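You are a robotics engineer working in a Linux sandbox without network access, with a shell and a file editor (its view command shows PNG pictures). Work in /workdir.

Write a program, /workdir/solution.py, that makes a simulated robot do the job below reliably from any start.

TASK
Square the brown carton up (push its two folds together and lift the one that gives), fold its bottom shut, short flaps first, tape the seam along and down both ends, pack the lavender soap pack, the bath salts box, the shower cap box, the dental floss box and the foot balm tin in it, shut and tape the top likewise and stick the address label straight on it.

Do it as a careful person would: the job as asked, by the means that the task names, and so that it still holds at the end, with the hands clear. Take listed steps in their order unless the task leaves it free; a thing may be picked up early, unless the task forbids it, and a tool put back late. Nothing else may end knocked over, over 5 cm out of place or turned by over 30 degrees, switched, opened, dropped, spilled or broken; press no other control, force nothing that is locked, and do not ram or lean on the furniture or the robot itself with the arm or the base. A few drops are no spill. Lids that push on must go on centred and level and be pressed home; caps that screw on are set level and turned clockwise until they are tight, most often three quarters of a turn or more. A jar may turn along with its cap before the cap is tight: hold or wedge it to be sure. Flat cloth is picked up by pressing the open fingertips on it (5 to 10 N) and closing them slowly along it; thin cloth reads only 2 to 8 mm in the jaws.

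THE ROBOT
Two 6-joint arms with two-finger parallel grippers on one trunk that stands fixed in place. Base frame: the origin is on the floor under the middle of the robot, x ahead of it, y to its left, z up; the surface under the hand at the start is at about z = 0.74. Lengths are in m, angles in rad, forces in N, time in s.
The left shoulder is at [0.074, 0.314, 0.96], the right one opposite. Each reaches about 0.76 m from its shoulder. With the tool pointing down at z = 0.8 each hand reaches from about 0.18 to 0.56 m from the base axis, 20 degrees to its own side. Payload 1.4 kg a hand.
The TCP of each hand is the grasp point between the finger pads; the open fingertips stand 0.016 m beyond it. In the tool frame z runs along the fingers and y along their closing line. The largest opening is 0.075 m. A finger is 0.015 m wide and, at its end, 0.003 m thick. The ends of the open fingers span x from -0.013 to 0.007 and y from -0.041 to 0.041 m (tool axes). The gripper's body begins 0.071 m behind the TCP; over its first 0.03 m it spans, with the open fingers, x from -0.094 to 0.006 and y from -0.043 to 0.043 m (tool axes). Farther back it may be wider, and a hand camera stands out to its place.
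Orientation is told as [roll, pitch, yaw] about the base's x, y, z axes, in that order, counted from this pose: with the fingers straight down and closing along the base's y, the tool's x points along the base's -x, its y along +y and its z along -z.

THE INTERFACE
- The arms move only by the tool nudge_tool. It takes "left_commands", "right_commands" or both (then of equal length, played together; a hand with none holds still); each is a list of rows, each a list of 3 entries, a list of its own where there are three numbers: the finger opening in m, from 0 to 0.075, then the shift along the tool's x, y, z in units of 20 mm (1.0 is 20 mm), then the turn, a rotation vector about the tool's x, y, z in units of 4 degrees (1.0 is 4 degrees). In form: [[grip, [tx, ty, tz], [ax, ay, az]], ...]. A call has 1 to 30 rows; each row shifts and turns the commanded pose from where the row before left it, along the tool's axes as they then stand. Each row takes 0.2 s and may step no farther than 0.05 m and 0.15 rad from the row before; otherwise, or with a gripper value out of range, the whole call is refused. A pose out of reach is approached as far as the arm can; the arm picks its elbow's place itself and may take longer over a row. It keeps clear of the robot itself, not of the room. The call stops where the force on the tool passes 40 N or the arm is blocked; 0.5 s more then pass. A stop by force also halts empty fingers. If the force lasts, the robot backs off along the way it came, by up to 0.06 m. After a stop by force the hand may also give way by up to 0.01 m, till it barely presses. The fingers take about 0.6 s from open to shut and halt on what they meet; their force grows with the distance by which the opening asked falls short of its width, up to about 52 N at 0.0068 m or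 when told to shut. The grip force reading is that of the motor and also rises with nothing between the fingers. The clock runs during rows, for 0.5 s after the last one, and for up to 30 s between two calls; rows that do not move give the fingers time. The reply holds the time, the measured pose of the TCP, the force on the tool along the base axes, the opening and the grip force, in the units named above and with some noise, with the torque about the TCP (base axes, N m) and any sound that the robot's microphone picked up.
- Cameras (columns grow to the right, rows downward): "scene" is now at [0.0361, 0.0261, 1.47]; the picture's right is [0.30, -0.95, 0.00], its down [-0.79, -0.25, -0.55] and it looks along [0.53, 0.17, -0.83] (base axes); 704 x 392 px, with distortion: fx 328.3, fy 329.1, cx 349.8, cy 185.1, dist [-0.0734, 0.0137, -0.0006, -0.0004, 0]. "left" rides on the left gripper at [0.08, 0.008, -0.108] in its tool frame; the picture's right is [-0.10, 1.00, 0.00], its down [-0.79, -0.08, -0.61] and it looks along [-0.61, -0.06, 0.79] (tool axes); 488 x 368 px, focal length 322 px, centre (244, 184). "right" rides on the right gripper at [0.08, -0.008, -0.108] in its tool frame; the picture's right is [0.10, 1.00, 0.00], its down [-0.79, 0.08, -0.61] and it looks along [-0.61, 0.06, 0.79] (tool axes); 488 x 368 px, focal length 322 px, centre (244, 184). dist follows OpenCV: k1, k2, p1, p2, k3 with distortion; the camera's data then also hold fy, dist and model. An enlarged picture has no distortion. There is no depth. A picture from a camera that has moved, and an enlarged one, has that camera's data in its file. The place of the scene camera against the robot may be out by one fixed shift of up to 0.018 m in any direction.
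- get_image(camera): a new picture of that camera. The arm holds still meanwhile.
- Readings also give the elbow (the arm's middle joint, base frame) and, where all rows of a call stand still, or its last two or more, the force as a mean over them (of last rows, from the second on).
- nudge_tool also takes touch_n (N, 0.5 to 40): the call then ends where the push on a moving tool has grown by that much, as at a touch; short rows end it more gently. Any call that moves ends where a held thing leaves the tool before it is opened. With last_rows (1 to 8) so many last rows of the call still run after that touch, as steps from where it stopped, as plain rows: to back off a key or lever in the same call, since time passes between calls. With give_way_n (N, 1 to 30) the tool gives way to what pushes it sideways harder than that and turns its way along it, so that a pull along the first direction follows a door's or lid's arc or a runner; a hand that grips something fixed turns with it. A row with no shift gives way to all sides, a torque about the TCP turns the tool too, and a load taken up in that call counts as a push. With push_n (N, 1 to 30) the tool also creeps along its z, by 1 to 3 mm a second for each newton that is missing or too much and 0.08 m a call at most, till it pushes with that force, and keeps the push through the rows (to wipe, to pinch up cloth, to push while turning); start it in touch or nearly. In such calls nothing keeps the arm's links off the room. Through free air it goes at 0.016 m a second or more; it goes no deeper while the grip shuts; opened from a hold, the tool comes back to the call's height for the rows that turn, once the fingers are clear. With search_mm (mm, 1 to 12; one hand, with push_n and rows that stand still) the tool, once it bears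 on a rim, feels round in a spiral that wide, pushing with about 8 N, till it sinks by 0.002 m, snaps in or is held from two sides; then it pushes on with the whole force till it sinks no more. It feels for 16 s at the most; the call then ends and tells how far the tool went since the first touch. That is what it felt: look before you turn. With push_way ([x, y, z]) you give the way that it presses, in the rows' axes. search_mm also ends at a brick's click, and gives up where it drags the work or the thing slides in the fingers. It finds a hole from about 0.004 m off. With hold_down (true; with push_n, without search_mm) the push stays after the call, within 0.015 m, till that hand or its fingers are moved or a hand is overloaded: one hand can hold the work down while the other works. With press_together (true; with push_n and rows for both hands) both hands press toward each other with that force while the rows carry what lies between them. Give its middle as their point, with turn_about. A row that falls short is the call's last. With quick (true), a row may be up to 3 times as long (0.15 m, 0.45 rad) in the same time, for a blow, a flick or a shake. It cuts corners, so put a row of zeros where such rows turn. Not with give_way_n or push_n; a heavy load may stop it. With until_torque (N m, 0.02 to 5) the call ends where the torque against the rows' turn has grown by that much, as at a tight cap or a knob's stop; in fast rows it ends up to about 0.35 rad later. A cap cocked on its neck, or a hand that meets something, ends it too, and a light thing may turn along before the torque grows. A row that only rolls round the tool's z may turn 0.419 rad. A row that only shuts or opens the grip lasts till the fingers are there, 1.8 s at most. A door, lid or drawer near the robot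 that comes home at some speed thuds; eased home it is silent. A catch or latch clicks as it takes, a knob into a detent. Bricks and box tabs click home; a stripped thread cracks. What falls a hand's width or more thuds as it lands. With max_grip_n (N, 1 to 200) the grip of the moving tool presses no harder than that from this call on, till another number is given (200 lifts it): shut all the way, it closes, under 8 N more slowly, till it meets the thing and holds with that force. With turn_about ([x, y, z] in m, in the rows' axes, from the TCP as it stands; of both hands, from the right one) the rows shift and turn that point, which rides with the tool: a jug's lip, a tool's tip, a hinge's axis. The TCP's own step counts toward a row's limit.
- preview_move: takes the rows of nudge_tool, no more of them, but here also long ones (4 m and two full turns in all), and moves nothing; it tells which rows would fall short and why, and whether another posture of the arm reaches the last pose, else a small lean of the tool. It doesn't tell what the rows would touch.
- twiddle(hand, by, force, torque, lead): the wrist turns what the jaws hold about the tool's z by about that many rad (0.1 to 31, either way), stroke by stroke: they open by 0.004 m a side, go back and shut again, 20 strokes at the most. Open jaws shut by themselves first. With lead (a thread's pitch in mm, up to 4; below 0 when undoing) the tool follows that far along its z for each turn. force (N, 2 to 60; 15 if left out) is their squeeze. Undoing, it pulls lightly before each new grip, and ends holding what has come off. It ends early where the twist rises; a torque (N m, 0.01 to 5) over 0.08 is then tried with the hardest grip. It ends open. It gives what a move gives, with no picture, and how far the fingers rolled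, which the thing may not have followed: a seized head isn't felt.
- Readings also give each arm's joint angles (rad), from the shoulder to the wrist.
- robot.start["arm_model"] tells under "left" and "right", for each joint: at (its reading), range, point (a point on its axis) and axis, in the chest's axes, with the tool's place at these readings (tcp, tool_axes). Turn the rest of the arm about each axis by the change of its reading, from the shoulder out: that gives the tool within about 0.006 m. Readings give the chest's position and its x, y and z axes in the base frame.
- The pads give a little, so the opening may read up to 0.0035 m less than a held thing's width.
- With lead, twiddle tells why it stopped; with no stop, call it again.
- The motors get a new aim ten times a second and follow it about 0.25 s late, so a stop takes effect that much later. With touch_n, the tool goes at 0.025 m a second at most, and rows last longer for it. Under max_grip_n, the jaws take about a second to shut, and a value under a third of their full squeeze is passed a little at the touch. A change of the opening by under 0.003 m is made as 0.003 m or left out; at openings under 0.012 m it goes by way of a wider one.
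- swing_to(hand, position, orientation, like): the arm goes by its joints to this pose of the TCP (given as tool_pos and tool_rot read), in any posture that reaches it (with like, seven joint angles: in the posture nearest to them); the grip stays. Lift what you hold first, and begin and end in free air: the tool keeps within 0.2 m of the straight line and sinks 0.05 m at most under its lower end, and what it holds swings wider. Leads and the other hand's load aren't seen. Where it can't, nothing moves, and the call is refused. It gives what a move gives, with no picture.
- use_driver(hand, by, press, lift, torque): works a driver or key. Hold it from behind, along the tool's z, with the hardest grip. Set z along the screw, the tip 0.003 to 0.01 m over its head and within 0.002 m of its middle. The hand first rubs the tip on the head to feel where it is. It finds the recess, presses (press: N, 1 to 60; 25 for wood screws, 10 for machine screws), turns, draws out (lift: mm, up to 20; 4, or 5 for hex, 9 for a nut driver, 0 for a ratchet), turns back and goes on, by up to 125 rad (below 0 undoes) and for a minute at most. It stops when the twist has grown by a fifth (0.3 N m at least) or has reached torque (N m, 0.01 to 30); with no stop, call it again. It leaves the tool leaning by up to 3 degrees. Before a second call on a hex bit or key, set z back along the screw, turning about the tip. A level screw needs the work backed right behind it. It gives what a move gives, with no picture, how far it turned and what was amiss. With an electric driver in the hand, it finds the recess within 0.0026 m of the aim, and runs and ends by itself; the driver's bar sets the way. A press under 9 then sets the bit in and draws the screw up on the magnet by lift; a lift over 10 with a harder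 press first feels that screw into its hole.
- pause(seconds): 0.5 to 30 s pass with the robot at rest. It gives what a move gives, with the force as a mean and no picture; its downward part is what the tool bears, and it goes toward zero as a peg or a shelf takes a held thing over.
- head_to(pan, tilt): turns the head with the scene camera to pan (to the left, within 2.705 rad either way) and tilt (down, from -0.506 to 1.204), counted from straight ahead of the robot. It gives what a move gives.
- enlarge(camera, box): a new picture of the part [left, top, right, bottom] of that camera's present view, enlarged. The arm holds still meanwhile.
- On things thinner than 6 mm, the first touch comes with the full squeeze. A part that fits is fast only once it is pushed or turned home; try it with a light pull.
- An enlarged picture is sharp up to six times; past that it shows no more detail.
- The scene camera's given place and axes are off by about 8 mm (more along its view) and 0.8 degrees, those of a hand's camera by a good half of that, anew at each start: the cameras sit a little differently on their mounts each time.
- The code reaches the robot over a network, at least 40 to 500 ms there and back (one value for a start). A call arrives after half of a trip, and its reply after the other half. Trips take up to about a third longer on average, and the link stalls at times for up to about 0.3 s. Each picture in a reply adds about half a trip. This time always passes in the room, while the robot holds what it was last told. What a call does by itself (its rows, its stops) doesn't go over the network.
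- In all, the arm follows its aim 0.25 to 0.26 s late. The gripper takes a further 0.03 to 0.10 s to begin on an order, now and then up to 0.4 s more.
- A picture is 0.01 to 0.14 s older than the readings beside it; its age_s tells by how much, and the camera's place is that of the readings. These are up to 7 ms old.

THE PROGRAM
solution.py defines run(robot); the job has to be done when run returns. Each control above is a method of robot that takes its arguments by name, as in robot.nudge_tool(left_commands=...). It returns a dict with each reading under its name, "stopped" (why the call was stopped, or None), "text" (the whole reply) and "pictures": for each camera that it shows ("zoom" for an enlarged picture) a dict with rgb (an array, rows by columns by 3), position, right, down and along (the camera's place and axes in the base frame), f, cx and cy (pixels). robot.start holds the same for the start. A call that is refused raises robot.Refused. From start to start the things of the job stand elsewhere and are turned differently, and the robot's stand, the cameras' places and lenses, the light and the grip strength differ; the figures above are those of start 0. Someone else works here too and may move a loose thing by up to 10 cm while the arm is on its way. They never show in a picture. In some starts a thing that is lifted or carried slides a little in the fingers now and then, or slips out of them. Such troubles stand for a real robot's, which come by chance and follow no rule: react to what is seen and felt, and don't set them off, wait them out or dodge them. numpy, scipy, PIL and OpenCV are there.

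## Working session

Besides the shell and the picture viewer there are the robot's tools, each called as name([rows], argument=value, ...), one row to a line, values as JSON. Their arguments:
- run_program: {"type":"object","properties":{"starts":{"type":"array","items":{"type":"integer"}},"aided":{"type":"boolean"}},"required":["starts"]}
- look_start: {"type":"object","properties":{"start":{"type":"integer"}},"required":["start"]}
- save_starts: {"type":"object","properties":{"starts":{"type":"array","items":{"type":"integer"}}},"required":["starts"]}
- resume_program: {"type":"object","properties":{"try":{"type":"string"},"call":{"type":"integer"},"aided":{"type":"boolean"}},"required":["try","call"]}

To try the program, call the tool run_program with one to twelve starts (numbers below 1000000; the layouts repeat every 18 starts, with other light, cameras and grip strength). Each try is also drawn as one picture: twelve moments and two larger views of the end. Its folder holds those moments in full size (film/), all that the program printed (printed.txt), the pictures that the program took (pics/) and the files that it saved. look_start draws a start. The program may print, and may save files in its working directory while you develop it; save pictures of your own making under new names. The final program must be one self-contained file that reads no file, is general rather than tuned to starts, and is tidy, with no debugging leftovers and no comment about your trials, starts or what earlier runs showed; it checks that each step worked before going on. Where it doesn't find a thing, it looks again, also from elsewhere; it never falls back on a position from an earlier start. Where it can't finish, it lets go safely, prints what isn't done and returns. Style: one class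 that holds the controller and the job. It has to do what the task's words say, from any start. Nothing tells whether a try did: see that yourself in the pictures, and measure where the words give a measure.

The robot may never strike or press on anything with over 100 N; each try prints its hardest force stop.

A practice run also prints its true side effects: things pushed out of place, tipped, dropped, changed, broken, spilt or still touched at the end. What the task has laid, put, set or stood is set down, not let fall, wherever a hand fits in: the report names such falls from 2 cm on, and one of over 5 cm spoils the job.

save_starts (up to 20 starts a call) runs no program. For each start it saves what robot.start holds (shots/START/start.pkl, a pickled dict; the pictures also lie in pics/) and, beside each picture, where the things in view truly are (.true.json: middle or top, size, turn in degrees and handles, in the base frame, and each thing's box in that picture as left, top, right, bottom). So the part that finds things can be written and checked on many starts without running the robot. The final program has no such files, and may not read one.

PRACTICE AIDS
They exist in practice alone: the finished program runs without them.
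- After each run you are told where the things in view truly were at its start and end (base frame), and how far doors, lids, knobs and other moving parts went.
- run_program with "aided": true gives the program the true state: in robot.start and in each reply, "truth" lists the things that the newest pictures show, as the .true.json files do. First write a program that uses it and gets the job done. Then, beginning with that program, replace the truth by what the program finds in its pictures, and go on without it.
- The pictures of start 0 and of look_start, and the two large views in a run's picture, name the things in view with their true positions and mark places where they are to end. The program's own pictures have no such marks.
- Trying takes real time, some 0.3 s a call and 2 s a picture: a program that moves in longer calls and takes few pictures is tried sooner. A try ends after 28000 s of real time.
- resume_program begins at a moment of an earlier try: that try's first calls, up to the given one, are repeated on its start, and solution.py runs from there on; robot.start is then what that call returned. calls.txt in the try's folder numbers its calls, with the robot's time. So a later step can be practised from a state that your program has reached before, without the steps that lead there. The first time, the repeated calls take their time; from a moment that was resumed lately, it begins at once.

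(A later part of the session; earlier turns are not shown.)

```bash
cd /workdir && cat src/c_finding.py src/c_vision.py
```

```text
    # ---------------------------------------------------------------- finding things

    def fit_room(self, picture):
        """The workplace's frame that fits the lines in a picture best, and how well (1 is perfect)."""
        logs = np.log(cv2.GaussianBlur(picture['rgb'], (0, 0), 1.2) + 4)
        signs = np.dstack([logs.mean(2) / 0.5, (logs[..., 0] - logs[..., 2]) / 0.1])
        signs[picture['clear'] < 1] = np.nan
        grid = np.arange(-1.2, 1.2, 0.005)
        plan = sample(signs, project(picture, vec(grid[:, None], grid, TABLE)), np.nan)
        points, outward, kinds = np.hstack([np.broadcast_arrays(np.linspace(a, b, count), 1j * (a - b) / abs(a - b), kind)
                                            for a, b, count, kind in TABLE_LINES])

        def beside(x, y, yaw, gap):
            cells = (x + 1j * y + np.exp(1j * yaw * DEG) * (points + gap * outward)) / 0.005 + 240.5 + 240.5j
            return plan[(*(np.clip(part, 0, 479).astype(int) for part in (cells.real, cells.imag)), kinds.real.astype(int))]

        def rating(*frame, gaps=(0.006, 0.016)):
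            steps = [beside(*frame, gap) - beside(*frame, -gap) for gap in gaps]
            return np.nan_to_num(np.clip(steps, -1, 1)).mean((0, -1))

        frames = vec(*np.meshgrid(np.arange(0.2, 0.8, 0.02), np.arange(-0.5, 0.5, 0.02), np.arange(-60, 61, 4)))
        rates = np.array([rating(*part.reshape(-1, 3).T[..., None], gaps=[0.02]) for part in frames])
        likely, leeway = frames.reshape(-1, 3)[np.argsort(-rates.ravel())[:4]], vec(0.03, 0.03, 5)
        frame, rate = max((self.search(rating, np.c_[one - leeway, one + leeway]) for one in likely), key=lambda fit: fit[1])
        return flat_pose(*frame), rate

    def on_table(self, points):
        """How far points lie within the table's open edges."""
        x, y, _ = np.moveaxis(apply(inv(self.table), points), -1, 0)
        return np.minimum(x - TABLE_FRONT, TABLE_LEFT - y)

    def locate(self, name, picture):
        """The pose of a thing that lies on the table, by its colour and its shape, or None."""
        hue, spread, levels, shape = LOOKS[name]
        hues, saturation, light = colours(picture['rgb'])
        rows, columns = np.indices(light.shape)
        spots = on_level(picture, vec(columns, rows), TABLE + shape[:, 2].max())
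        inside = (self.on_table(spots) > -0.04) & (block_distance(self.room['furniture'][0], spots) > -0.06)
        inside &= (apply(inv(self.table), spots)[..., 0] < TABLE_BACK + 0.06) & (picture['clear'] > 0)
        if name == 'label':
            strength = np.exp(light - np.median(light[inside & (saturation < 0.25)])) * (saturation < 0.3)
        else:
            strength = saturation * (np.abs(wrap(hues - hue)) < spread) * ((saturation < 0.78) | (name != 'carton'))
        area, fits = cv2.contourArea(cv2.convexHull(shape[:, :2].astype(np.float32))), []
        link = int(picture['f'] * (0.06 if name == 'gun' else 0.006) / (picture['pose'][2, 3] - TABLE)) + 1
        for level in levels:
            mask = cv2.morphologyEx((inside & (strength > level)).astype(np.uint8), cv2.MORPH_OPEN, np.ones((3, 3)))
            count, groups, stats, _ = cv2.connectedComponentsWithStats(cv2.dilate(mask, np.ones((link, link))))
            for group in 1 + np.argsort(-stats[1:, cv2.CC_STAT_AREA])[:8]:
                pixels = cv2.convexHull(cv2.findNonZero(mask * (groups == group)))[:, 0]
                covered = cv2.contourArea(spots[pixels[:, 1], pixels[:, 0], :2].astype(np.float32))
                if 0.45 < covered / area < 3.5:
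                    T, misfit, plain = fit_hull(picture, pixels.astype(float), shape)
                    fits.append((misfit / np.sqrt(area) + 0.03 * (1 - plain), T))
        misfit, T = min(fits, key=lambda fit: fit[0], default=(1, None))
        self.misfit = misfit
        return self.right_way_round(name, picture, light, T) if misfit < 0.06 else None

    def right_way_round(self, name, picture, light, T):
        """Turns a pose round where the dark mark lies at the other end: the carton's slots, the label's feeder."""
        if name == 'carton':
            marks = vec(np.linspace(-0.047, -0.023, 25)[:, None], np.r_[-0.115:-0.06:0.005, 0.06:0.115:0.005], 0.008)
        elif name == 'label':
            marks = vec(np.linspace(-0.046, -0.034, 7)[:, None], np.linspace(-0.025, 0.025, 40), FEEDER_TOP)
        else:
            return T

        def mark(T):
            pixels = project(picture, apply(T, marks))
            values = np.where(sample(picture['clear'], pixels) > 0.99, sample(light, pixels), np.nan)
            if name == 'label':
                return np.nan_to_num(np.abs(np.diff(values))).mean()
            return np.nan_to_num(values[:-10] + values[10:] - 2 * values[5:-5]).mean(1).max()

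        return max(T, T @ spun(Z, 180), key=mark)

    def put(self, name, T):
        self.things[name] = T
        if name == 'carton':
            self.carton = lying(*T[:2, 3], yaw_of(T))
        else:
            self.room[name] = placed(T, SHAPES[name])

    def views(self, name):
        """Pictures in which to look for a thing: where it was, then all over the table, then from the hands."""
        spots = apply(self.table, vec(-0.08, vec(-0.2, 0.2, -0.6), 0))
        if name in self.things:
            yield self.scene_picture(place(self.things[name]), 0.24 if name in ('carton', 'gun') else 0.15)
            spots = np.vstack([place(self.things[name]), spots])
        self.park(*HANDS)
        for spot in spots:
            yield self.scene_picture(spot, 0.28)
        for spot in spots:
            hand = 'left' if spot[1] > 0 else 'right'
            for q in self.viewpoints(hand, spot, 2):
                self.travel(hand, forward(hand, q))
                yield self.hand_picture(hand)
            self.park(hand)

    def find(self, name):
        """The pose of a thing on the table, from new pictures."""
        for picture in self.views(name):
            T = self.locate(name, picture)
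            if T is not None:
                self.put(name, T)
                self.dfound(name, picture)
                return T
        raise Trouble(f'the {name} is nowhere to be seen')

    def still_there(self, name, hand):
        """Takes a close look from the hand that is about to take a thing, and tells whether it lies as expected."""
        before, picture = self.things[name], self.hand_picture(hand)
        T = self.locate(name, picture)
        if T is None:
            picture = self.scene_picture(place(before), 0.2)
            T = self.locate(name, picture)
        if T is None:
            self.park(hand)
            self.find(name)
            return False
        period = 1 if name == 'foot balm tin' else 180 if name in GOODS else 360
        turn = wrap(yaw_of(T) - yaw_of(before), period)
        self.put(name, flat_pose(*T[:2, 3], yaw_of(before) + turn))
        self.dfound(name, picture)
        return np.linalg.norm(place(T) - place(before)) < 0.015 and abs(turn) < 8

    def find_room(self):
        table, rate = self.fit_room(self.scene_picture())
        print('!room', r1(table[:2, 3]), r1([yaw_of(table), rate * 100], 1))
        if rate > 0.45:
            self.table, self.room['furniture'] = table, placed(table, FURNITURE)
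        return rate > 0.45

    def look_round(self):
        """Finds the workplace, calibrates arms and cameras, and finds all the things of the job."""
        self.park(*HANDS)
        for pan in (self.state['head pan, tilt'][0], 0, -0.8, 0.8):
            self.turn_head(pan)
            if self.find_room():
                break
        else:
            raise Trouble('the table is nowhere to be seen')
        x, y, _ = apply(self.table, (-0.08, -0.19, 0))
        self.turn_head(np.arctan2(y, x))
        self.room['unknown'] = [block((TABLE_FRONT, -1, 0), (1, TABLE_LEFT, 0.08), self.table)]
        for _ in range(3):
            self.find('carton')
            if self.calibrate():
                break
        else:
            raise Trouble('the cameras do not agree on where the carton is')
        self.find_room()
        pictures = [self.scene_picture(apply(self.table, (x, y, 0)), 0.27) for x, y in ((-0.15, 0.17), (0, -0.5))]
        for name in SHAPES:
            T = self.locate(name, pictures[name not in GOODS])
            if T is not None:
                self.put(name, T)
            self.find(name) if T is None else self.dfound(name, pictures[name not in GOODS])
        del self.room['unknown']
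        self.gun_home = self.things['gun']
    # ---------------------------------------------------------------- pictures

    def camera_of(self, picture, errors=None):
        """Where a picture's camera truly was, given the errors of the joints and of the mounts."""
        errors, hand = self.errors if errors is None else errors, picture['hand']
        if hand is None:
            T = picture['given']
            return pose(T[:3, 3] + errors['scene'][:3], from_rotvec(errors['scene'][3:]) @ T[:3, :3])
        mount = pose(errors[hand][6:9], from_rotvec(errors[hand][9:]))
        return forward(hand, picture['joints'] + errors[hand][:6]) @ picture['given'] @ mount

    def prepare(self, raw, hand):
        picture = {key: raw[key] for key in ('f', 'cx', 'cy')}
        rgb = raw['rgb'].astype(np.float32)
        picture.update(rgb=rgb, hand=hand, given=camera_pose(raw), card=card_map(rgb), warm=rgb[..., 0] - rgb[..., 2])
        if hand:
            picture['joints'] = self.joints(hand) - self.errors[hand][:6]
            picture['given'] = inv(self.read_pose(hand)) @ picture['given']
        picture['pose'] = self.camera_of(picture)
        clear = np.pad(np.ones(np.array(rgb.shape[:2]) - 2, np.float32), 1)
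        for arm in HANDS:
            centres, radii = arm_balls(arm, self.joints(arm), self.state[arm + '_grip_width'], self.held[arm])
            seen = apply(inv(picture['pose']), centres)
            sizes = (radii + (0.005 if arm == hand else 0.009)) * np.linalg.norm(seen, axis=1) / seen[:, 2] ** 2
            discs = project(picture, centres)[:, None] + picture['f'] * sizes[:, None, None] * ring(0, 0, 0, 1, 12)[:, :2]
            groups = [range(0, 4), range(4, 10), range(10, 14), range(14, 17), range(17, 20)] * (arm != hand)
            groups += [range(20, 28), range(28, 41), range(41, 54)] + [[i] for i in range(54, len(radii))]
            for group in groups:
                group = [i for i in group if seen[i, 2] > max(radii[i], 0.45 * np.linalg.norm(seen[i]))]
                if group:
                    hull = cv2.convexHull(np.clip(discs[group].reshape(-1, 2), -9999, 9999).astype(np.int32))
                    cv2.fillConvexPoly(clear, hull, 0)
        picture['clear'] = clear
        return picture

    def hand_picture(self, hand):
        self.state.update(self.robot.get_image(camera=hand))
        return self.prepare(self.state['pictures'][hand], hand)

    def turn_head(self, pan):
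        self.state.update(self.robot.head_to(pan=float(pan), tilt=1.0))
        raw = self.robot.get_image(camera='scene')['pictures']['scene']
        self.overview = self.prepare(raw, None)

    def scene_picture(self, point=None, radius=0.25):
        """An undistorted picture of the scene camera: all of it, or what lies round a point."""
        size = vec(*self.overview['rgb'].shape[1::-1])
        middle, half = size / 2, size / 2
        if point is not None:
            distance = np.linalg.norm(point - self.overview['pose'][:3, 3])
            half = np.minimum(self.overview['f'] * radius / distance * vec(1.3, 1), half)
            middle = np.clip(project(self.overview, point), half, size - half)
        box = [int(v) for v in np.r_[middle - half, middle + half]]
        self.state.update(self.robot.enlarge(camera='scene', box=box))
        return self.prepare(self.state['pictures']['zoom'], None)

    def fit_outline(self, pictures, model, x, spread, reaches, cameras=None, firsts=None):
        """Fits x so that the outline of the blocks model(x) lies on the edges of card in the pictures.

        spread is the expected error of x; firsts may tell for each picture where the blocks seem to be in it.
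        Gives x and, for each picture, the share of the outline that was found.
        """
        guess, spread = np.array(x, float), np.array(spread, float)
        scaled, shares = np.zeros(len(guess)), [0] * len(pictures)

        def views(x):
            return [{**p, 'pose': cameras(p, x)} for p in pictures] if cameras else pictures

        for reach in reaches:
            x = guess + scaled * spread
            blocks, found = model(x), []
            for k, picture in enumerate(views(x)):
                numbers, points, normals, pixels = outline(picture, firsts[k] if firsts else blocks)
                offsets, good = find_edges(picture, pixels, normals, reach)
                visible = sample(picture['clear'], pixels[:, None] + normals[:, None] * vec(-4, 4)[:, None]).min(1)
                shares[k] = (good & (np.abs(offsets) < 2)).sum() / max((visible > 0.99).sum(), 20)
                found.append([a[good] for a in (numbers, points, normals, pixels + normals * offsets[:, None])])
            width, firsts = 12 if firsts else max(1.0, reach / 4), None

            def residuals(scaled):
                x = guess + scaled * spread
                frames, parts = np.array([T for T, _ in model(x)]), [scaled]
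                for picture, (numbers, points, normals, targets) in zip(views(x), found):
                    world = np.einsum('nij,nj->ni', frames[numbers, :3, :3], points) + frames[numbers, :3, 3]
                    miss = ((project(picture, world) - targets) * normals).sum(1) / width
                    parts.append(0.4 * np.sign(miss) * np.sqrt(np.log1p(miss ** 2)))
                return np.concatenate(parts)

            scaled = least_squares(residuals, scaled, max_nfev=8, diff_step=None).x
        return guess + scaled * spread, shares

    def survey(self, pictures, shift=(0.01, 0.01, 0), turn=(0, 0, 4), shear=0, flaps=0, reaches=(20, 12, 6, 3, 3)):
        """Corrects the carton's place, turn (base axes), shear and flaps, each known to within the given spread."""
        spread = np.r_[shift, turn, shear, (np.zeros((2, 4)) + flaps).ravel()]
        free, known = spread > 0, np.r_[np.zeros(6), self.shear, self.flaps.ravel()]

        def state(x):
            full = known.copy()
            full[free] = x
            frame = pose(place(self.carton) + full[:3], from_rotvec(full[3:6] * DEG) @ self.carton[:3, :3])
            return frame, full[6], full[7:].reshape(2, 4)

        def model(x):
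            frame, *shape = state(x)
            return placed(frame, carton_panels(*shape))

        x, shares = self.fit_outline(pictures, model, known[free], spread[free], reaches)
        self.carton, self.shear, self.flaps = state(x)
        print('!survey', r1(place(self.carton)), r1([yaw_of(self.carton), self.shear], 1), r1(self.flaps, 1), r1(shares, 100),'front',r1(place(self.carton@wall_frame(self.shear,0)@moved(0,-CARD/2,0))))
        return min(shares)

    # ---------------------------------------------------------------- calibration

    def looking(self, hand, point, azimuth, tilt, spin, distance):
        """The tool pose from which the hand's camera sees a point above the fingers, looking in a given way."""
        camera = pose(point) @ leaning(azimuth, tilt, spin) @ moved(0, 0, TIP - distance) @ spun(X, -14)
        return camera @ inv(self.mounts[hand])

    def viewpoints(self, hand, point, count):
        """Well spread joint angles from which the hand's camera sees a point above the fingers."""
        draw = self.random.uniform((-130, 0, 0, 0.34), (130, 50, 360, 0.44), (600, 4)).T
        q, margin = inverse(hand, self.looking(hand, point, *draw))
        q = q[margin > 0.15]
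        q = q[self.clearance(hand, q) > 0.05]
        chosen = [self.aim[hand]]
        while len(chosen) <= min(count, len(q)):
            chosen.append(q[np.linalg.norm((q[:, None] - chosen) * vec(2, 2, 2, 1, 1, 0.6), axis=2).min(1).argmax()])
        return sorted(chosen[1:], key=lambda one: one[5])

    def calibrate(self):
        """Finds the errors of the joints and of the cameras from pictures of the flat carton. Tells whether they agree."""
        middle, panels = place(self.carton), carton_panels(FLAT)
        pictures = [self.scene_picture(middle, 0.24)]
        for hand in HANDS:
            for q in self.viewpoints(hand, middle, 6):
                self.travel(hand, forward(hand, q))
                pictures.append(self.hand_picture(hand))
            self.park(hand)
        pictures.append(self.scene_picture(middle, 0.24))

        def errors(x):
            return {'scene': x[3:9], 'left': x[9:21], 'right': x[21:33]}

        def model(x):
            return placed(lying(*x[:3]), panels)

        start = np.r_[middle[:2], yaw_of(self.carton), np.concatenate(list(self.errors.values())) * 0]
        firsts = [self.locate('carton', {**picture, 'pose': self.camera_of(picture, errors(start))}) for picture in pictures]
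        pictures = [picture for picture, T in zip(pictures, firsts) if T is not None]
        firsts = [model([*T[:2, 3], start[2] + wrap(yaw_of(T) - start[2], 180)]) for T in firsts if T is not None]
        arm = [0.015] * 3 + [0.025] * 3 + [0.004] * 3 + [0.008] * 3
        x, shares = self.fit_outline(pictures, model, start, [0.03, 0.03, 3] + [0.01] * 3 + [0.012] * 3 + arm * 2,
                                     (16, 14, 8, 4, 3), lambda p, x: self.camera_of(p, errors(x)), firsts)
        print('!cal', r1(shares, 100), r1(x[:2]), round(x[2], 1), r1(x[3:]))
        for hand in HANDS:
            self.aim[hand] = self.aim[hand] + errors(x)[hand][:6] - self.errors[hand][:6]
        self.carton, self.errors = lying(*x[:3]), errors(x)
        self.overview['pose'] = self.camera_of(self.overview)
        agreeing = [picture['hand'] for picture, share in zip(pictures, shares) if share > 0.6]
        return agreeing.count(None) == 2 and min(map(agreeing.count, HANDS)) >= 3

    def park(self, *hands):
        for hand in hands:
            rest = moved(0.25, 0.42 * SIDE[hand], 1.0) @ leaning(25 * SIDE[hand], 5)
            if np.linalg.norm(place(self.aimed(hand)) - place(rest)) > 0.02:
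                self.travel(hand, rest)

    def look_over(self, shear=0, flaps=0, lean=0):
        """Takes both arms out of the view and finds the standing carton anew."""
        self.park(*HANDS)
        share = self.survey([self.scene_picture(place(self.carton), 0.24)], (0.012, 0.012, 0), (lean, lean, 5), shear,
                            [np.zeros(4) + flaps, np.zeros(4)], (30, 20, 12, 6, 3, 3))
        self.rep('seen',0)
        if share < 0.6:
            raise Trouble('the carton is not where it should be')
```

```bash
cd /workdir && cat src/d_square.py src/e_fold.py; cat sq.py
```

```text
    # ---------------------------------------------------------------- squaring the carton up

    def panels(self):
        return placed(self.carton, carton_panels(self.shear, self.flaps))

    def under_hinge(self):
        """The table under the middle of the flat carton's back flap's hinge: y away from its edge, z up."""
        middle = place(self.carton @ flap_frame(FLAT, BACK, 0))
        return flat_pose(*middle[:2], yaw_of(self.carton))

    def raise_flap(self):
        """Pinches the back flap between a fingertip at its hinge and one at its edge, and bends it up."""
        frame = self.under_hinge()

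        def contact(side, opening):
            return vec(0.003, -np.sign(side) * opening / 2, TIP)

        def pinch(along, side, skew, roll, opening=0.071):
            rolled = frame @ moved(0, 0, 0.008) @ spun(-X, roll) @ moved(along, -0.0052, 0.0036 - 0.04 * along)
            tool = spun(X, 7) @ leaning(90 + 90 * np.sign(side), skew)
            return rolled @ tool @ pose(Z * TIP - contact(side, opening))

        def rating(along, side, skew, roll):
            room = self.rate('right', pinch(along, side, skew, roll * vec(0, 0.5, 1)), push=-20 * Z, opening=OPEN)
            return np.minimum(room, 0.006) * 1e4 + roll[:, 0] - 0.1 * np.abs(skew[:, 0] - 15)

        (along, side, skew, roll), rate = self.search(rating, [(-0.01, 0.055), (-1, 1), (0, 30), (25, 60)])
        print('!pinch', r1([along]), r1([side, skew, roll, rate], 1))
        start, press = pinch(along, side, skew, 0, OPEN), np.r_[-20 * Z, contact(side, 0.071)]
        self.travel('right', raised(start, 0.025), OPEN)
        self.follow('right', raised(start, vec(0.018, 0.011, 0.006, 0.003, 0.001, 0)))
        self.move('right', start, push=np.r_[-20 * Z, contact(side, OPEN)])
        self.move('right', pinch(along, side, skew, 0), opening=0.064, push=press, max_grip_n=12)
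        self.play({'right': [step for angle in np.r_[np.linspace(3, roll, int(roll / 3)), [roll] * 10] for step in
                             self.steps('right', [pinch(along, side, skew, angle)],
                                        push=np.r_[press, -frame[:3, 0] * angle / 150])]})
        self.rep('roll',0)
        self.move('right', self.aimed('right'), opening=OPEN, max_grip_n=200)
        self.move('right', raised(pinch(along, side, skew, 0.6 * roll, OPEN), 0.035))
        self.flaps[UPPER, BACK] = -0.55 * (roll - 9)
        self.survey([self.scene_picture(place(self.carton), 0.24)])

    def scoop(self, along, side, skew, lean):
        """The tool at the raised back flap for a given opening, and the depth to which it takes the flap."""
        rest = -self.flaps[UPPER, BACK] * DEG
        edge = vec(-FLAP * np.cos(rest) - 0.002, 0.0087 + FLAP * np.sin(rest))
        lowest = 0.0105 + 0.008 * np.abs(np.sin(skew * DEG))
        depth = np.minimum((edge[1] - lowest) / np.cos(lean * DEG), 0.03)
        frame = self.under_hinge() @ moved(-along, *edge) @ spun(X, lean)

        def tool(opening, short=0.0, above=0.0):
            return frame @ moved(0, opening / 2 - short, above - depth) @ leaning(90 + 90 * np.sign(side), skew)

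        return tool, depth

    def holds(self, values, grips):
        """The carton's frame and the hands' poses for values of (x, y, yaw, tilt, lift, shear, front, back flap)."""
        carton, shear = standing(*values[:5]), values[5]
        return carton, {hand: carton @ flap_frame(shear, wall, values[6 + wall // 2]) @ grips[hand]
                        for hand, wall in (('left', FRONT), ('right', BACK))}

    def plan_squaring(self):
        """Chooses the two grips and the way of the carton from lying flat to standing, bent well past square."""
        lying_at = [*place(self.carton)[:2], yaw_of(self.carton), 0, 0, FLAT, 0]

        def layout(along, side, skew, lean, left_along, left_side, left_skew, x, y, yaw, tilt, gap, turn, more, splay):
            tool, depth = self.scoop(along, side, skew, lean)
            grips = {'right': flap_grip(along, depth, -side, skew),
                     'left': flap_grip(left_along, 0.026, left_side, left_skew)}
            last = yaw + turn + more
            keys = [lying_at + [lean - 90], [x, y, yaw, tilt, 0, FLAT, 0, -gap],
                    [x, y, yaw + turn, 90, 0.015, 50, -splay, -splay],
                    [*self.bench[:2], last, 90, 0.015, OVERBEND, -splay, -splay],
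                    [*self.bench[:2], last + wrap(self.bench[2] - last, 180), 90, 0.01, 90, -splay, -splay]]
            return tool, grips, keys

        def rating(*choice):
            tool, grips, keys = layout(*choice)
            values = glide(keys, (3, 2, 2, 2))
            carton, poses = self.holds(values, grips)
            flaps = placed(carton, carton_panels(values[5], [[values[6], 0, values[7], 0], [0] * 4])[4:8])
            shared = [(T[:, 2:], half) for T, half in flaps]
            right = inverse('right', poses['right'][:, 2:])[0]
            return np.min([
                self.rate('right', tool(0.05, 0.009, vec(0, 0.045)), opening=0.05, other=False),
                self.rate('right', poses['right'], (), opening=0, other=False, more=flaps[:2] + flaps[3:]),
                self.rate('left', poses['left'][:, 2:], (), opening=0, other=right, more=shared[1:]),
                self.rate('left', poses['left'][:, 2:3] @ moved(0, 0, vec(0, -0.05)), (), opening=0.045, more=[(T[:, :1], half) for T, half in shared[1:]],
                          other=right[:, :1]),
                self.free_space(carton_points(carton, values[5])) - 0.01], 0)

        self.opening['right'] = 0
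        x, y = place(self.carton)[:2]
        least_lean = max(20, 57 + self.flaps[UPPER, BACK])
        choice, rate = self.search(rating, [(-0.085, -0.02), (-1, 1), (-30, 30), (least_lean, 60),
                                            (0.045, 0.09), (-1, 1), (-25, 25), (0.3, 0.5), (y - 0.12, y + 0.12),
                                            (-150, -40), (40, 80), (35, 60), (-70, 20), (-110, 0), (0, 20)], 0.008)
        self.opening['right'] = OPEN
        print('!plan', r1(choice[[0, 4, 7, 8]]), r1(choice[[1, 5]] > 0, 1), r1(choice[[2, 3, 6, 9, 10, 11, 12, 13, 14]], 1), r1([rate]))
        return layout(*choice)

    def shear_now(self, grips):
        """The shear that follows from where the two hands hold the front and the back flap."""
        front, back = (self.tool(hand) @ inv(grips[hand]) for hand in HANDS)
        across, along = place(back) - place(front), unit(front[:3, 0] - back[:3, 0])
        return np.arctan2(np.linalg.norm(np.cross(across, along)), across @ along) / DEG

    def carry(self, values, grips, effort=0.0):
        """Both hands carry the carton through values (see holds) and shear it with an effort in N."""
        carton, poses = self.holds(values, grips)
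        way = (carton @ spun(Z, values[5]))[:, :3, 1] * np.reshape(effort, (-1, 1))
        steps = {hand: [self.steps(hand, [T], push=np.r_[-SIDE[hand] * force + 0.5 * Z, 0, 0, FLAP - 0.01])[0]
                        for T, force in zip(poses[hand], way)] for hand in HANDS}
        self.carton = carton[-1]
        return self.play(steps)

    def grip_seen(self, hand, wall):
        """How a hand holds an upper flap, by the carton's surveyed pose."""
        T = inv(self.carton @ flap_frame(self.shear, wall, self.flaps[UPPER, wall])) @ self.tool(hand)
        side, (along, _, height) = np.sign(T[0, 0]), apply(T, Z * TIP)
        skew = np.arctan2(-side * T[0, 2], -T[2, 2]) / DEG
        print('!grip', hand, r1([along, _, FLAP - height]), r1([side, skew], 1))
        return flap_grip(along, FLAP - height, side, skew)

    def square_up(self):
        self.raise_flap()
        self.rep('up',0)
        tool, grips, keys = self.plan_squaring()
        self.travel('right', tool(0.05, 0.009, 0.045), 0.05)
        self.follow('right', tool(0.05, *glide([(0.009, 0.045), (0.009, 0), (0, 0)], (6, 3))))
        self.play({'right': [self.steps('right', [tool(opening)], opening)[0] for opening in (0.042, 0.034, 0.026)]})
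        self.move('right', tool(0.018), opening=0)
        self.move('right', self.holds(glide([keys[0]] * 2, [1]), grips)[1]['right'][0], 0.008)
        self.rep('shut',0)
        carton, poses = self.holds(glide(keys[:2], [16]), grips)
        self.follow('right', poses['right'], push=np.r_[0.5 * Z, 0, 0, 0.06])
        self.carton = carton[-1]
        self.flaps[UPPER, BACK] = keys[1][7]
        self.travel('left', poses['left'][-1] @ moved(0, 0, -0.065), 0.045)
        self.survey([self.scene_picture(place(self.carton), 0.24), self.hand_picture('left')], (0.01,) * 3, (4, 4, 3),
                    0, [[0, 0, 5, 0], [0] * 4], (30, 20, 12, 6, 3, 3))
        self.rep('tilt',0)
        grips['right'] = self.grip_seen('right', BACK)
        goal = self.carton @ flap_frame(FLAT, FRONT, 0) @ grips['left']
        self.follow('left', goal @ moved(0, 0, np.linspace(-0.045, 0, 7)))
        self.grip('left', 0)
        self.rep('both',0)
        self.carry(glide(keys[1:3], [12]), grips, np.linspace(1, 2.5, 12))
        self.carry(glide(keys[2:4], [16]), grips, np.linspace(2.5, 4.5, 16))
        self.robot.pause(seconds=10)
        self.rep(round(self.shear_now(grips)))
        down = list(keys[4])
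        down[4] = -0.004
        self.carry(glide(keys[3:] + [down], (14, 3)), grips, np.r_[np.linspace(4, 0, 8), [0] * 9])
        self.rep(round(self.shear_now(grips)),0)
        self.play({hand: self.steps(hand, joined(*[self.aimed(hand)] * 3), 0.04) for hand in HANDS})
        self.play({hand: self.steps(hand, self.aimed(hand) @ moved(0, 0, np.linspace(-0.01, -0.05, 5))) for hand in HANDS})
        self.carton, self.shear = standing(*down[:3]), 90.0
        self.flaps[UPPER] = (-5, 0, -28, 0)
        self.survey([self.scene_picture(place(self.carton), 0.24)], (0.012, 0.012, 0), (0, 0, 6), 8,
                    [[6, 0, 8, 0], [0] * 4], (30, 20, 12, 6, 3, 3))
        self.rep('stands',0)

    # ---------------------------------------------------------------- folding the flaps

    def facing_walls(self, first):
        """Two opposite walls, each for the hand on whose side it lies."""
        return dict(zip(HANDS, sorted((first, first + 2),
                                      key=lambda wall: -(self.carton @ wall_frame(self.shear, wall))[1, 3])))

    def folding_rate(self, carton, *tilts):
        panels = carton_panels(90.0)
        around, angles = placed(carton, panels[:5] + panels[6:7]), vec(0, 0, 45, 90, 120, 145)
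        ways = {hand: raised(folder(carton, hand, angles, *tilts[2 * i:2 * i + 2], 0.025 * np.eye(6)[0])[1], 0.03 * np.eye(6)[0])
                for i, hand in enumerate(HANDS)}
        room = np.minimum(self.rate('left', ways['left'], opening=FOLD_OPENING, other=inverse('right', ways['right'])[0],
                                    more=around),
                          self.rate('right', ways['right'], opening=FOLD_OPENING, other=False, more=around))
        return np.minimum(room, 0.012) + 0.004 * np.abs(carton[..., 1, 0]).ravel() - 0.004

    def fold_short_flaps(self, peak):
        """Both hands push the short flaps in together, far past level, and hold them till the creases set."""
        choice = self.arrange(self.folding_rate, FOLDING_RANGES, 0.008)
        tilts = dict(zip(HANDS, choice.reshape(2, 2)))
        now, effort = dict.fromkeys(HANDS, 0.0), dict.fromkeys(HANDS, FOLD_FORCE)

        def at(hand, angle, gap=0.0):
            return folder(self.carton, hand, angle, *tilts[hand], gap)

        def sweep(angles, sizes):
            steps = {}
            for hand in HANDS:
                flaps, poses = at(hand, angles[hand])
                steps[hand] = self.steps(hand, poses, push=flaps[:, :3, 1] * sizes[hand][:, None])
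            if not self.play(steps):
                raise Trouble('the short flaps jammed')

        for hand in HANDS:
            self.travel(hand, raised(at(hand, 0.0, 0.025)[1], 0.03), FOLD_OPENING)
        self.play({hand: self.steps(hand, raised(at(hand, 0.0, vec(0.025, 0.02, 0.014, 0.008, 0.002))[1],
                                                 vec(0.015, 0, 0, 0, 0))) for hand in HANDS})
        for _ in range(10):
            angles = {hand: np.linspace(now[hand], min(now[hand] + 28, min(now.values()) + 45, peak), 6)[1:]
                      for hand in HANDS}
            sweep(angles, {hand: effort[hand] * np.clip(angles[hand] / 25, 0, 1) for hand in HANDS})
            for hand in HANDS:
                _, inward, up = apply(inv(at(hand, 0.0)[0]) @ self.tool(hand), (-0.003, 0, 0.01))
                now[hand] = min(wrap(np.arctan2(inward, up) / DEG - 82) + 90, peak)
                felt = -self.force(hand) @ at(hand, now[hand])[0][:3, 1]
                effort[hand] = np.clip(felt, 0.7 * FOLD_FORCE, 1.6 * FOLD_FORCE)
            self.rep(str(r1(list(now.values()),1)),.2*(_ in(0,2)))
            if min(now.values()) > peak - 5:
                break
        self.robot.pause(seconds=8)
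        self.rep('held',.2)
        rest = 0.68 * peak - 9
        sweep(dict.fromkeys(HANDS, np.linspace(peak, rest - 12, 10)),
              dict.fromkeys(HANDS, FOLD_FORCE * np.linspace(0.6, -0.3, 10).clip(0)))
        self.play({hand: self.steps(hand, raised(at(hand, rest - 12)[1], vec(0.02, 0.04, 0.06))) for hand in HANDS})
        self.flaps[UPPER, 1::2], self.shear = rest, 90.0
        self.look_over(2, (6, 0, 6, 0))

    def crease(self, wall):
        """Grips a long flap and bends it in, pressing the carton onto the table."""
        rest = self.flaps[UPPER, wall]
        others = [panel for i, panel in enumerate(carton_panels(self.shear, self.flaps)[:8]) if i != 4 + wall]

        def way(carton, along, side, skew, angle, shares):
            return carton @ flap_frame(self.shear, wall, rest + (angle - rest) * shares) @ flap_grip(along, GRIP_DEPTH, side, skew)

        def hand_rate(hand, carton, *choice):
            poses = way(carton, *choice, np.linspace(0, 1, 4))
            room = np.minimum(self.rate(hand, poses, (), -8 * Z, opening=0.004, other=False, more=placed(carton, others)),
                              self.rate(hand, poses[:, :3] @ moved(0, 0, -0.048), (), opening=0.036, other=False))
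            return np.minimum(room, 0.006) + 3e-4 * (choice[3][:, 0] - 78) - 1e-5 * np.abs(choice[2][:, 0])

        def rating(carton, *choice):
            return np.maximum(*(hand_rate(hand, carton, *choice) for hand in HANDS))

        choice = self.arrange(rating, [(-0.085, 0.085), (-1, 1), (-70, 70), (60, 78)], 0.003)
        hand = max(HANDS, key=lambda hand: hand_rate(hand, self.carton, *choice[:, None, None]))
        along, side, skew, angle = choice
        self.park(OTHER[hand])
        self.take_flap(hand, way(self.carton, *choice, 0.0))
        hinge = apply(inv(flap_grip(along, GRIP_DEPTH, side, skew)), (along, 0, 0))
        axis = (self.carton @ wall_frame(self.shear, wall))[:3, 0]

        def pushes(presses, torques):
            return np.array([np.r_[-press * Z, hinge, -torque * axis] for press, torque in zip(presses, torques)])

        shares = np.linspace(0, 1, 16)
        self.follow(hand, way(self.carton, *choice, shares), push=pushes([8] * 16, np.minimum(2 * shares, 0.4)))
        self.robot.pause(seconds=6)
        self.rep('bent',.2)
        self.flaps[UPPER, wall], easing = 0.68 * angle - 9, np.linspace(0.7, 0, 8)
        shares = np.linspace(1, (self.flaps[UPPER, wall] - rest) / (angle - rest), 8)
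        self.follow(hand, way(self.carton, *choice, shares), push=pushes(8 * easing, 0.4 * easing))
        self.leave_flap(hand)
        self.look_over(0, (6, 0, 6, 0))
import os;os.environ['OMP_NUM_THREADS']='1'
from s10 import *
def cma(rating,ranges,rng,gens=120,lam=48,x0=None,sigma=.25):
    low,high=np.array(ranges,float).T;n=len(low)
    if x0 is None:
        t=rng.random((384,n));x0=t[np.concatenate([rating(*(low+p*(high-low)).T[...,None]) for p in (t[:192],t[192:])]).argmax()]
    m=x0.copy();mu=lam//2;w=np.log(mu+.5)-np.log(np.arange(1,mu+1));w/=w.sum();me=1/(w@w)
    cs=(me+2)/(n+me+5);cm=min(.5,3*(me-2+1/me)/((n+2)**2+me));C=np.eye(n);ps=np.zeros(n);best=(None,-9)
    for g in range(gens):
        e,B=np.linalg.eigh(C);A=B*np.sqrt(e)@B.T;z=rng.normal(size=(lam,n));x=m+sigma*z@A;xc=np.clip(x,0,1)
        r=rating(*(low+xc*(high-low)).T[...,None])
        if r.max()>best[1]: best=(low+xc[r.argmax()]*(high-low),r.max())
        o=np.argsort(-(r-r.std()*3*((x-xc)**2).sum(1)/sigma**2/n))[:mu];y=z[o]@A;m=m+sigma*w@y
        ps=(1-cs)*ps+np.sqrt(cs*(2-cs)*me)*(w@z[o]);C=(1-cm)*C+cm*(y.T*w)@y;sigma*=np.exp(cs/(1+cs)*(np.linalg.norm(ps)/np.sqrt(n)-1))
    return best
def problem(s,free=False):
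    def layout(along,side,skew,lean,la,ls,lk,x,y,yaw,tilt,gap,turn,more,splay,x2,y2,back):
        tool,depth=s.scoop(along,side,skew,lean)
        grips={'right':flap_grip(along,depth,-side,skew),'left':flap_grip(la,.026,ls,lk)}
        l=yaw+turn+more
        return tool,grips,[[*place(s.carton)[:2],yaw_of(s.carton),0,0,FLAT,0,lean-90],[x,y,yaw,tilt,0,FLAT,0,-gap],[(2*x+x2)/3,(2*y+y2)/3,yaw+turn,90,.015,50,-splay,-splay],[x2,y2,l,90,.015,OVERBEND,-splay,-splay],[x2,y2,l+back,90,.01,90,-splay,-splay]]
    def parts(*choice):
        tool,grips,keys=layout(*choice);values=glide(keys,(3,2,2,1));carton,poses=s.holds(values,grips)
        flaps=placed(carton,carton_panels(values[5],[[values[6],0,values[7],0],[0]*4])[4:8]);shared=[(T[:,2:],h) for T,h in flaps]
        R,L=poses['right'],poses['left'];right=inverse('right',R[:,2:])[0];away=moved(0,0,-.05)
        return np.array([s.rate('right',tool(.05,.009,vec(0,.045)),opening=.05,other=False),
            s.rate('right',R,(),opening=0,other=False,more=flaps[:2]+flaps[3:]),
            s.rate('left',L[:,2:],(),opening=0,other=right,more=shared[1:]),
            s.rate('left',L[:,2:3]@away,(),opening=.045,more=[(T[:,:1],h) for T,h in shared[1:]],other=right[:,:1]),
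            np.minimum(inverse('left',L[:,-1]@away)[1],inverse('right',R[:,-1]@away)[1])/10,
            s.free_space(carton_points(carton,values[5]))-.01, s.on_table(carton_points(carton[:,-1:],90.)).min((-1,-2))-.005])
    y=s.carton[1,3]
    return parts,[(-.085,-.02),(-1,1),(-30,30),(max(20,57+s.flaps[0,BACK]),60),(.045,.09),(-1,1),(-25,25),(.3,.5),(y-.12,y+.12),(-150,-40),(40,80),(35,60),(-70,20),(-110,0),(0,20),(.32,.52),(-.2,.1),(-30,60)]
def setup(i):
    s=Packer(Fake(i));s.table=flat_pose(*vec(*CORNER[i])/1e3,-45*(i==6));s.room['furniture']=placed(s.table,FURNITURE);T={}
    for j in(i,i+18):
        for c in('scene','left','right'): T={**truth(j,c),**T}
    for n in LOOKS:
        F=tpose(n,T)
        s.put(n,F if F is not None else s.table@{'label':moved(.12,-.37,0),'gun':moved(-.08,-.6,0),'carton':moved(-.1,-.25,0)@spun(Z,-90)}.get(n,moved(-.1,.3,0)))
    s.opening={'left':0,'right':0};return s
if __name__=='__main__':
    rng=np.random.default_rng(0)
    for i in map(int,sys.argv[1:]):
        s=setup(i);h=place(s.under_hinge());roll=np.clip(57-(h[0]-.35)*170,30,60);s.flaps[0,BACK]=-.55*(roll-9)
        parts,ranges=problem(s);rating=lambda *c:parts(*c).min(0)
        t=time.time();a=s.search(rating,ranges)[1];t1=time.time();R=[cma(rating,ranges,rng,70,32) for _ in range(5)];c,r=max(R,key=lambda v:v[1])
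        print(i,*r1(h[:2]),round(yaw_of(s.carton)),'cem',*r1([a]),f'{t1-t:.0f}s cma',*r1([x[1] for x in R]),f'{time.time()-t1:.0f}s |',*r1(c,1)[1:4],*r1(c[[0,4]]),'|',*r1(c,1)[5:7],'|',*r1(c[7:9]),*r1(c[9:15],1),'|',*r1(c[15:17]),round(c[17]),'|',*r1(parts(*c[:,None,None])),flush=True)
```

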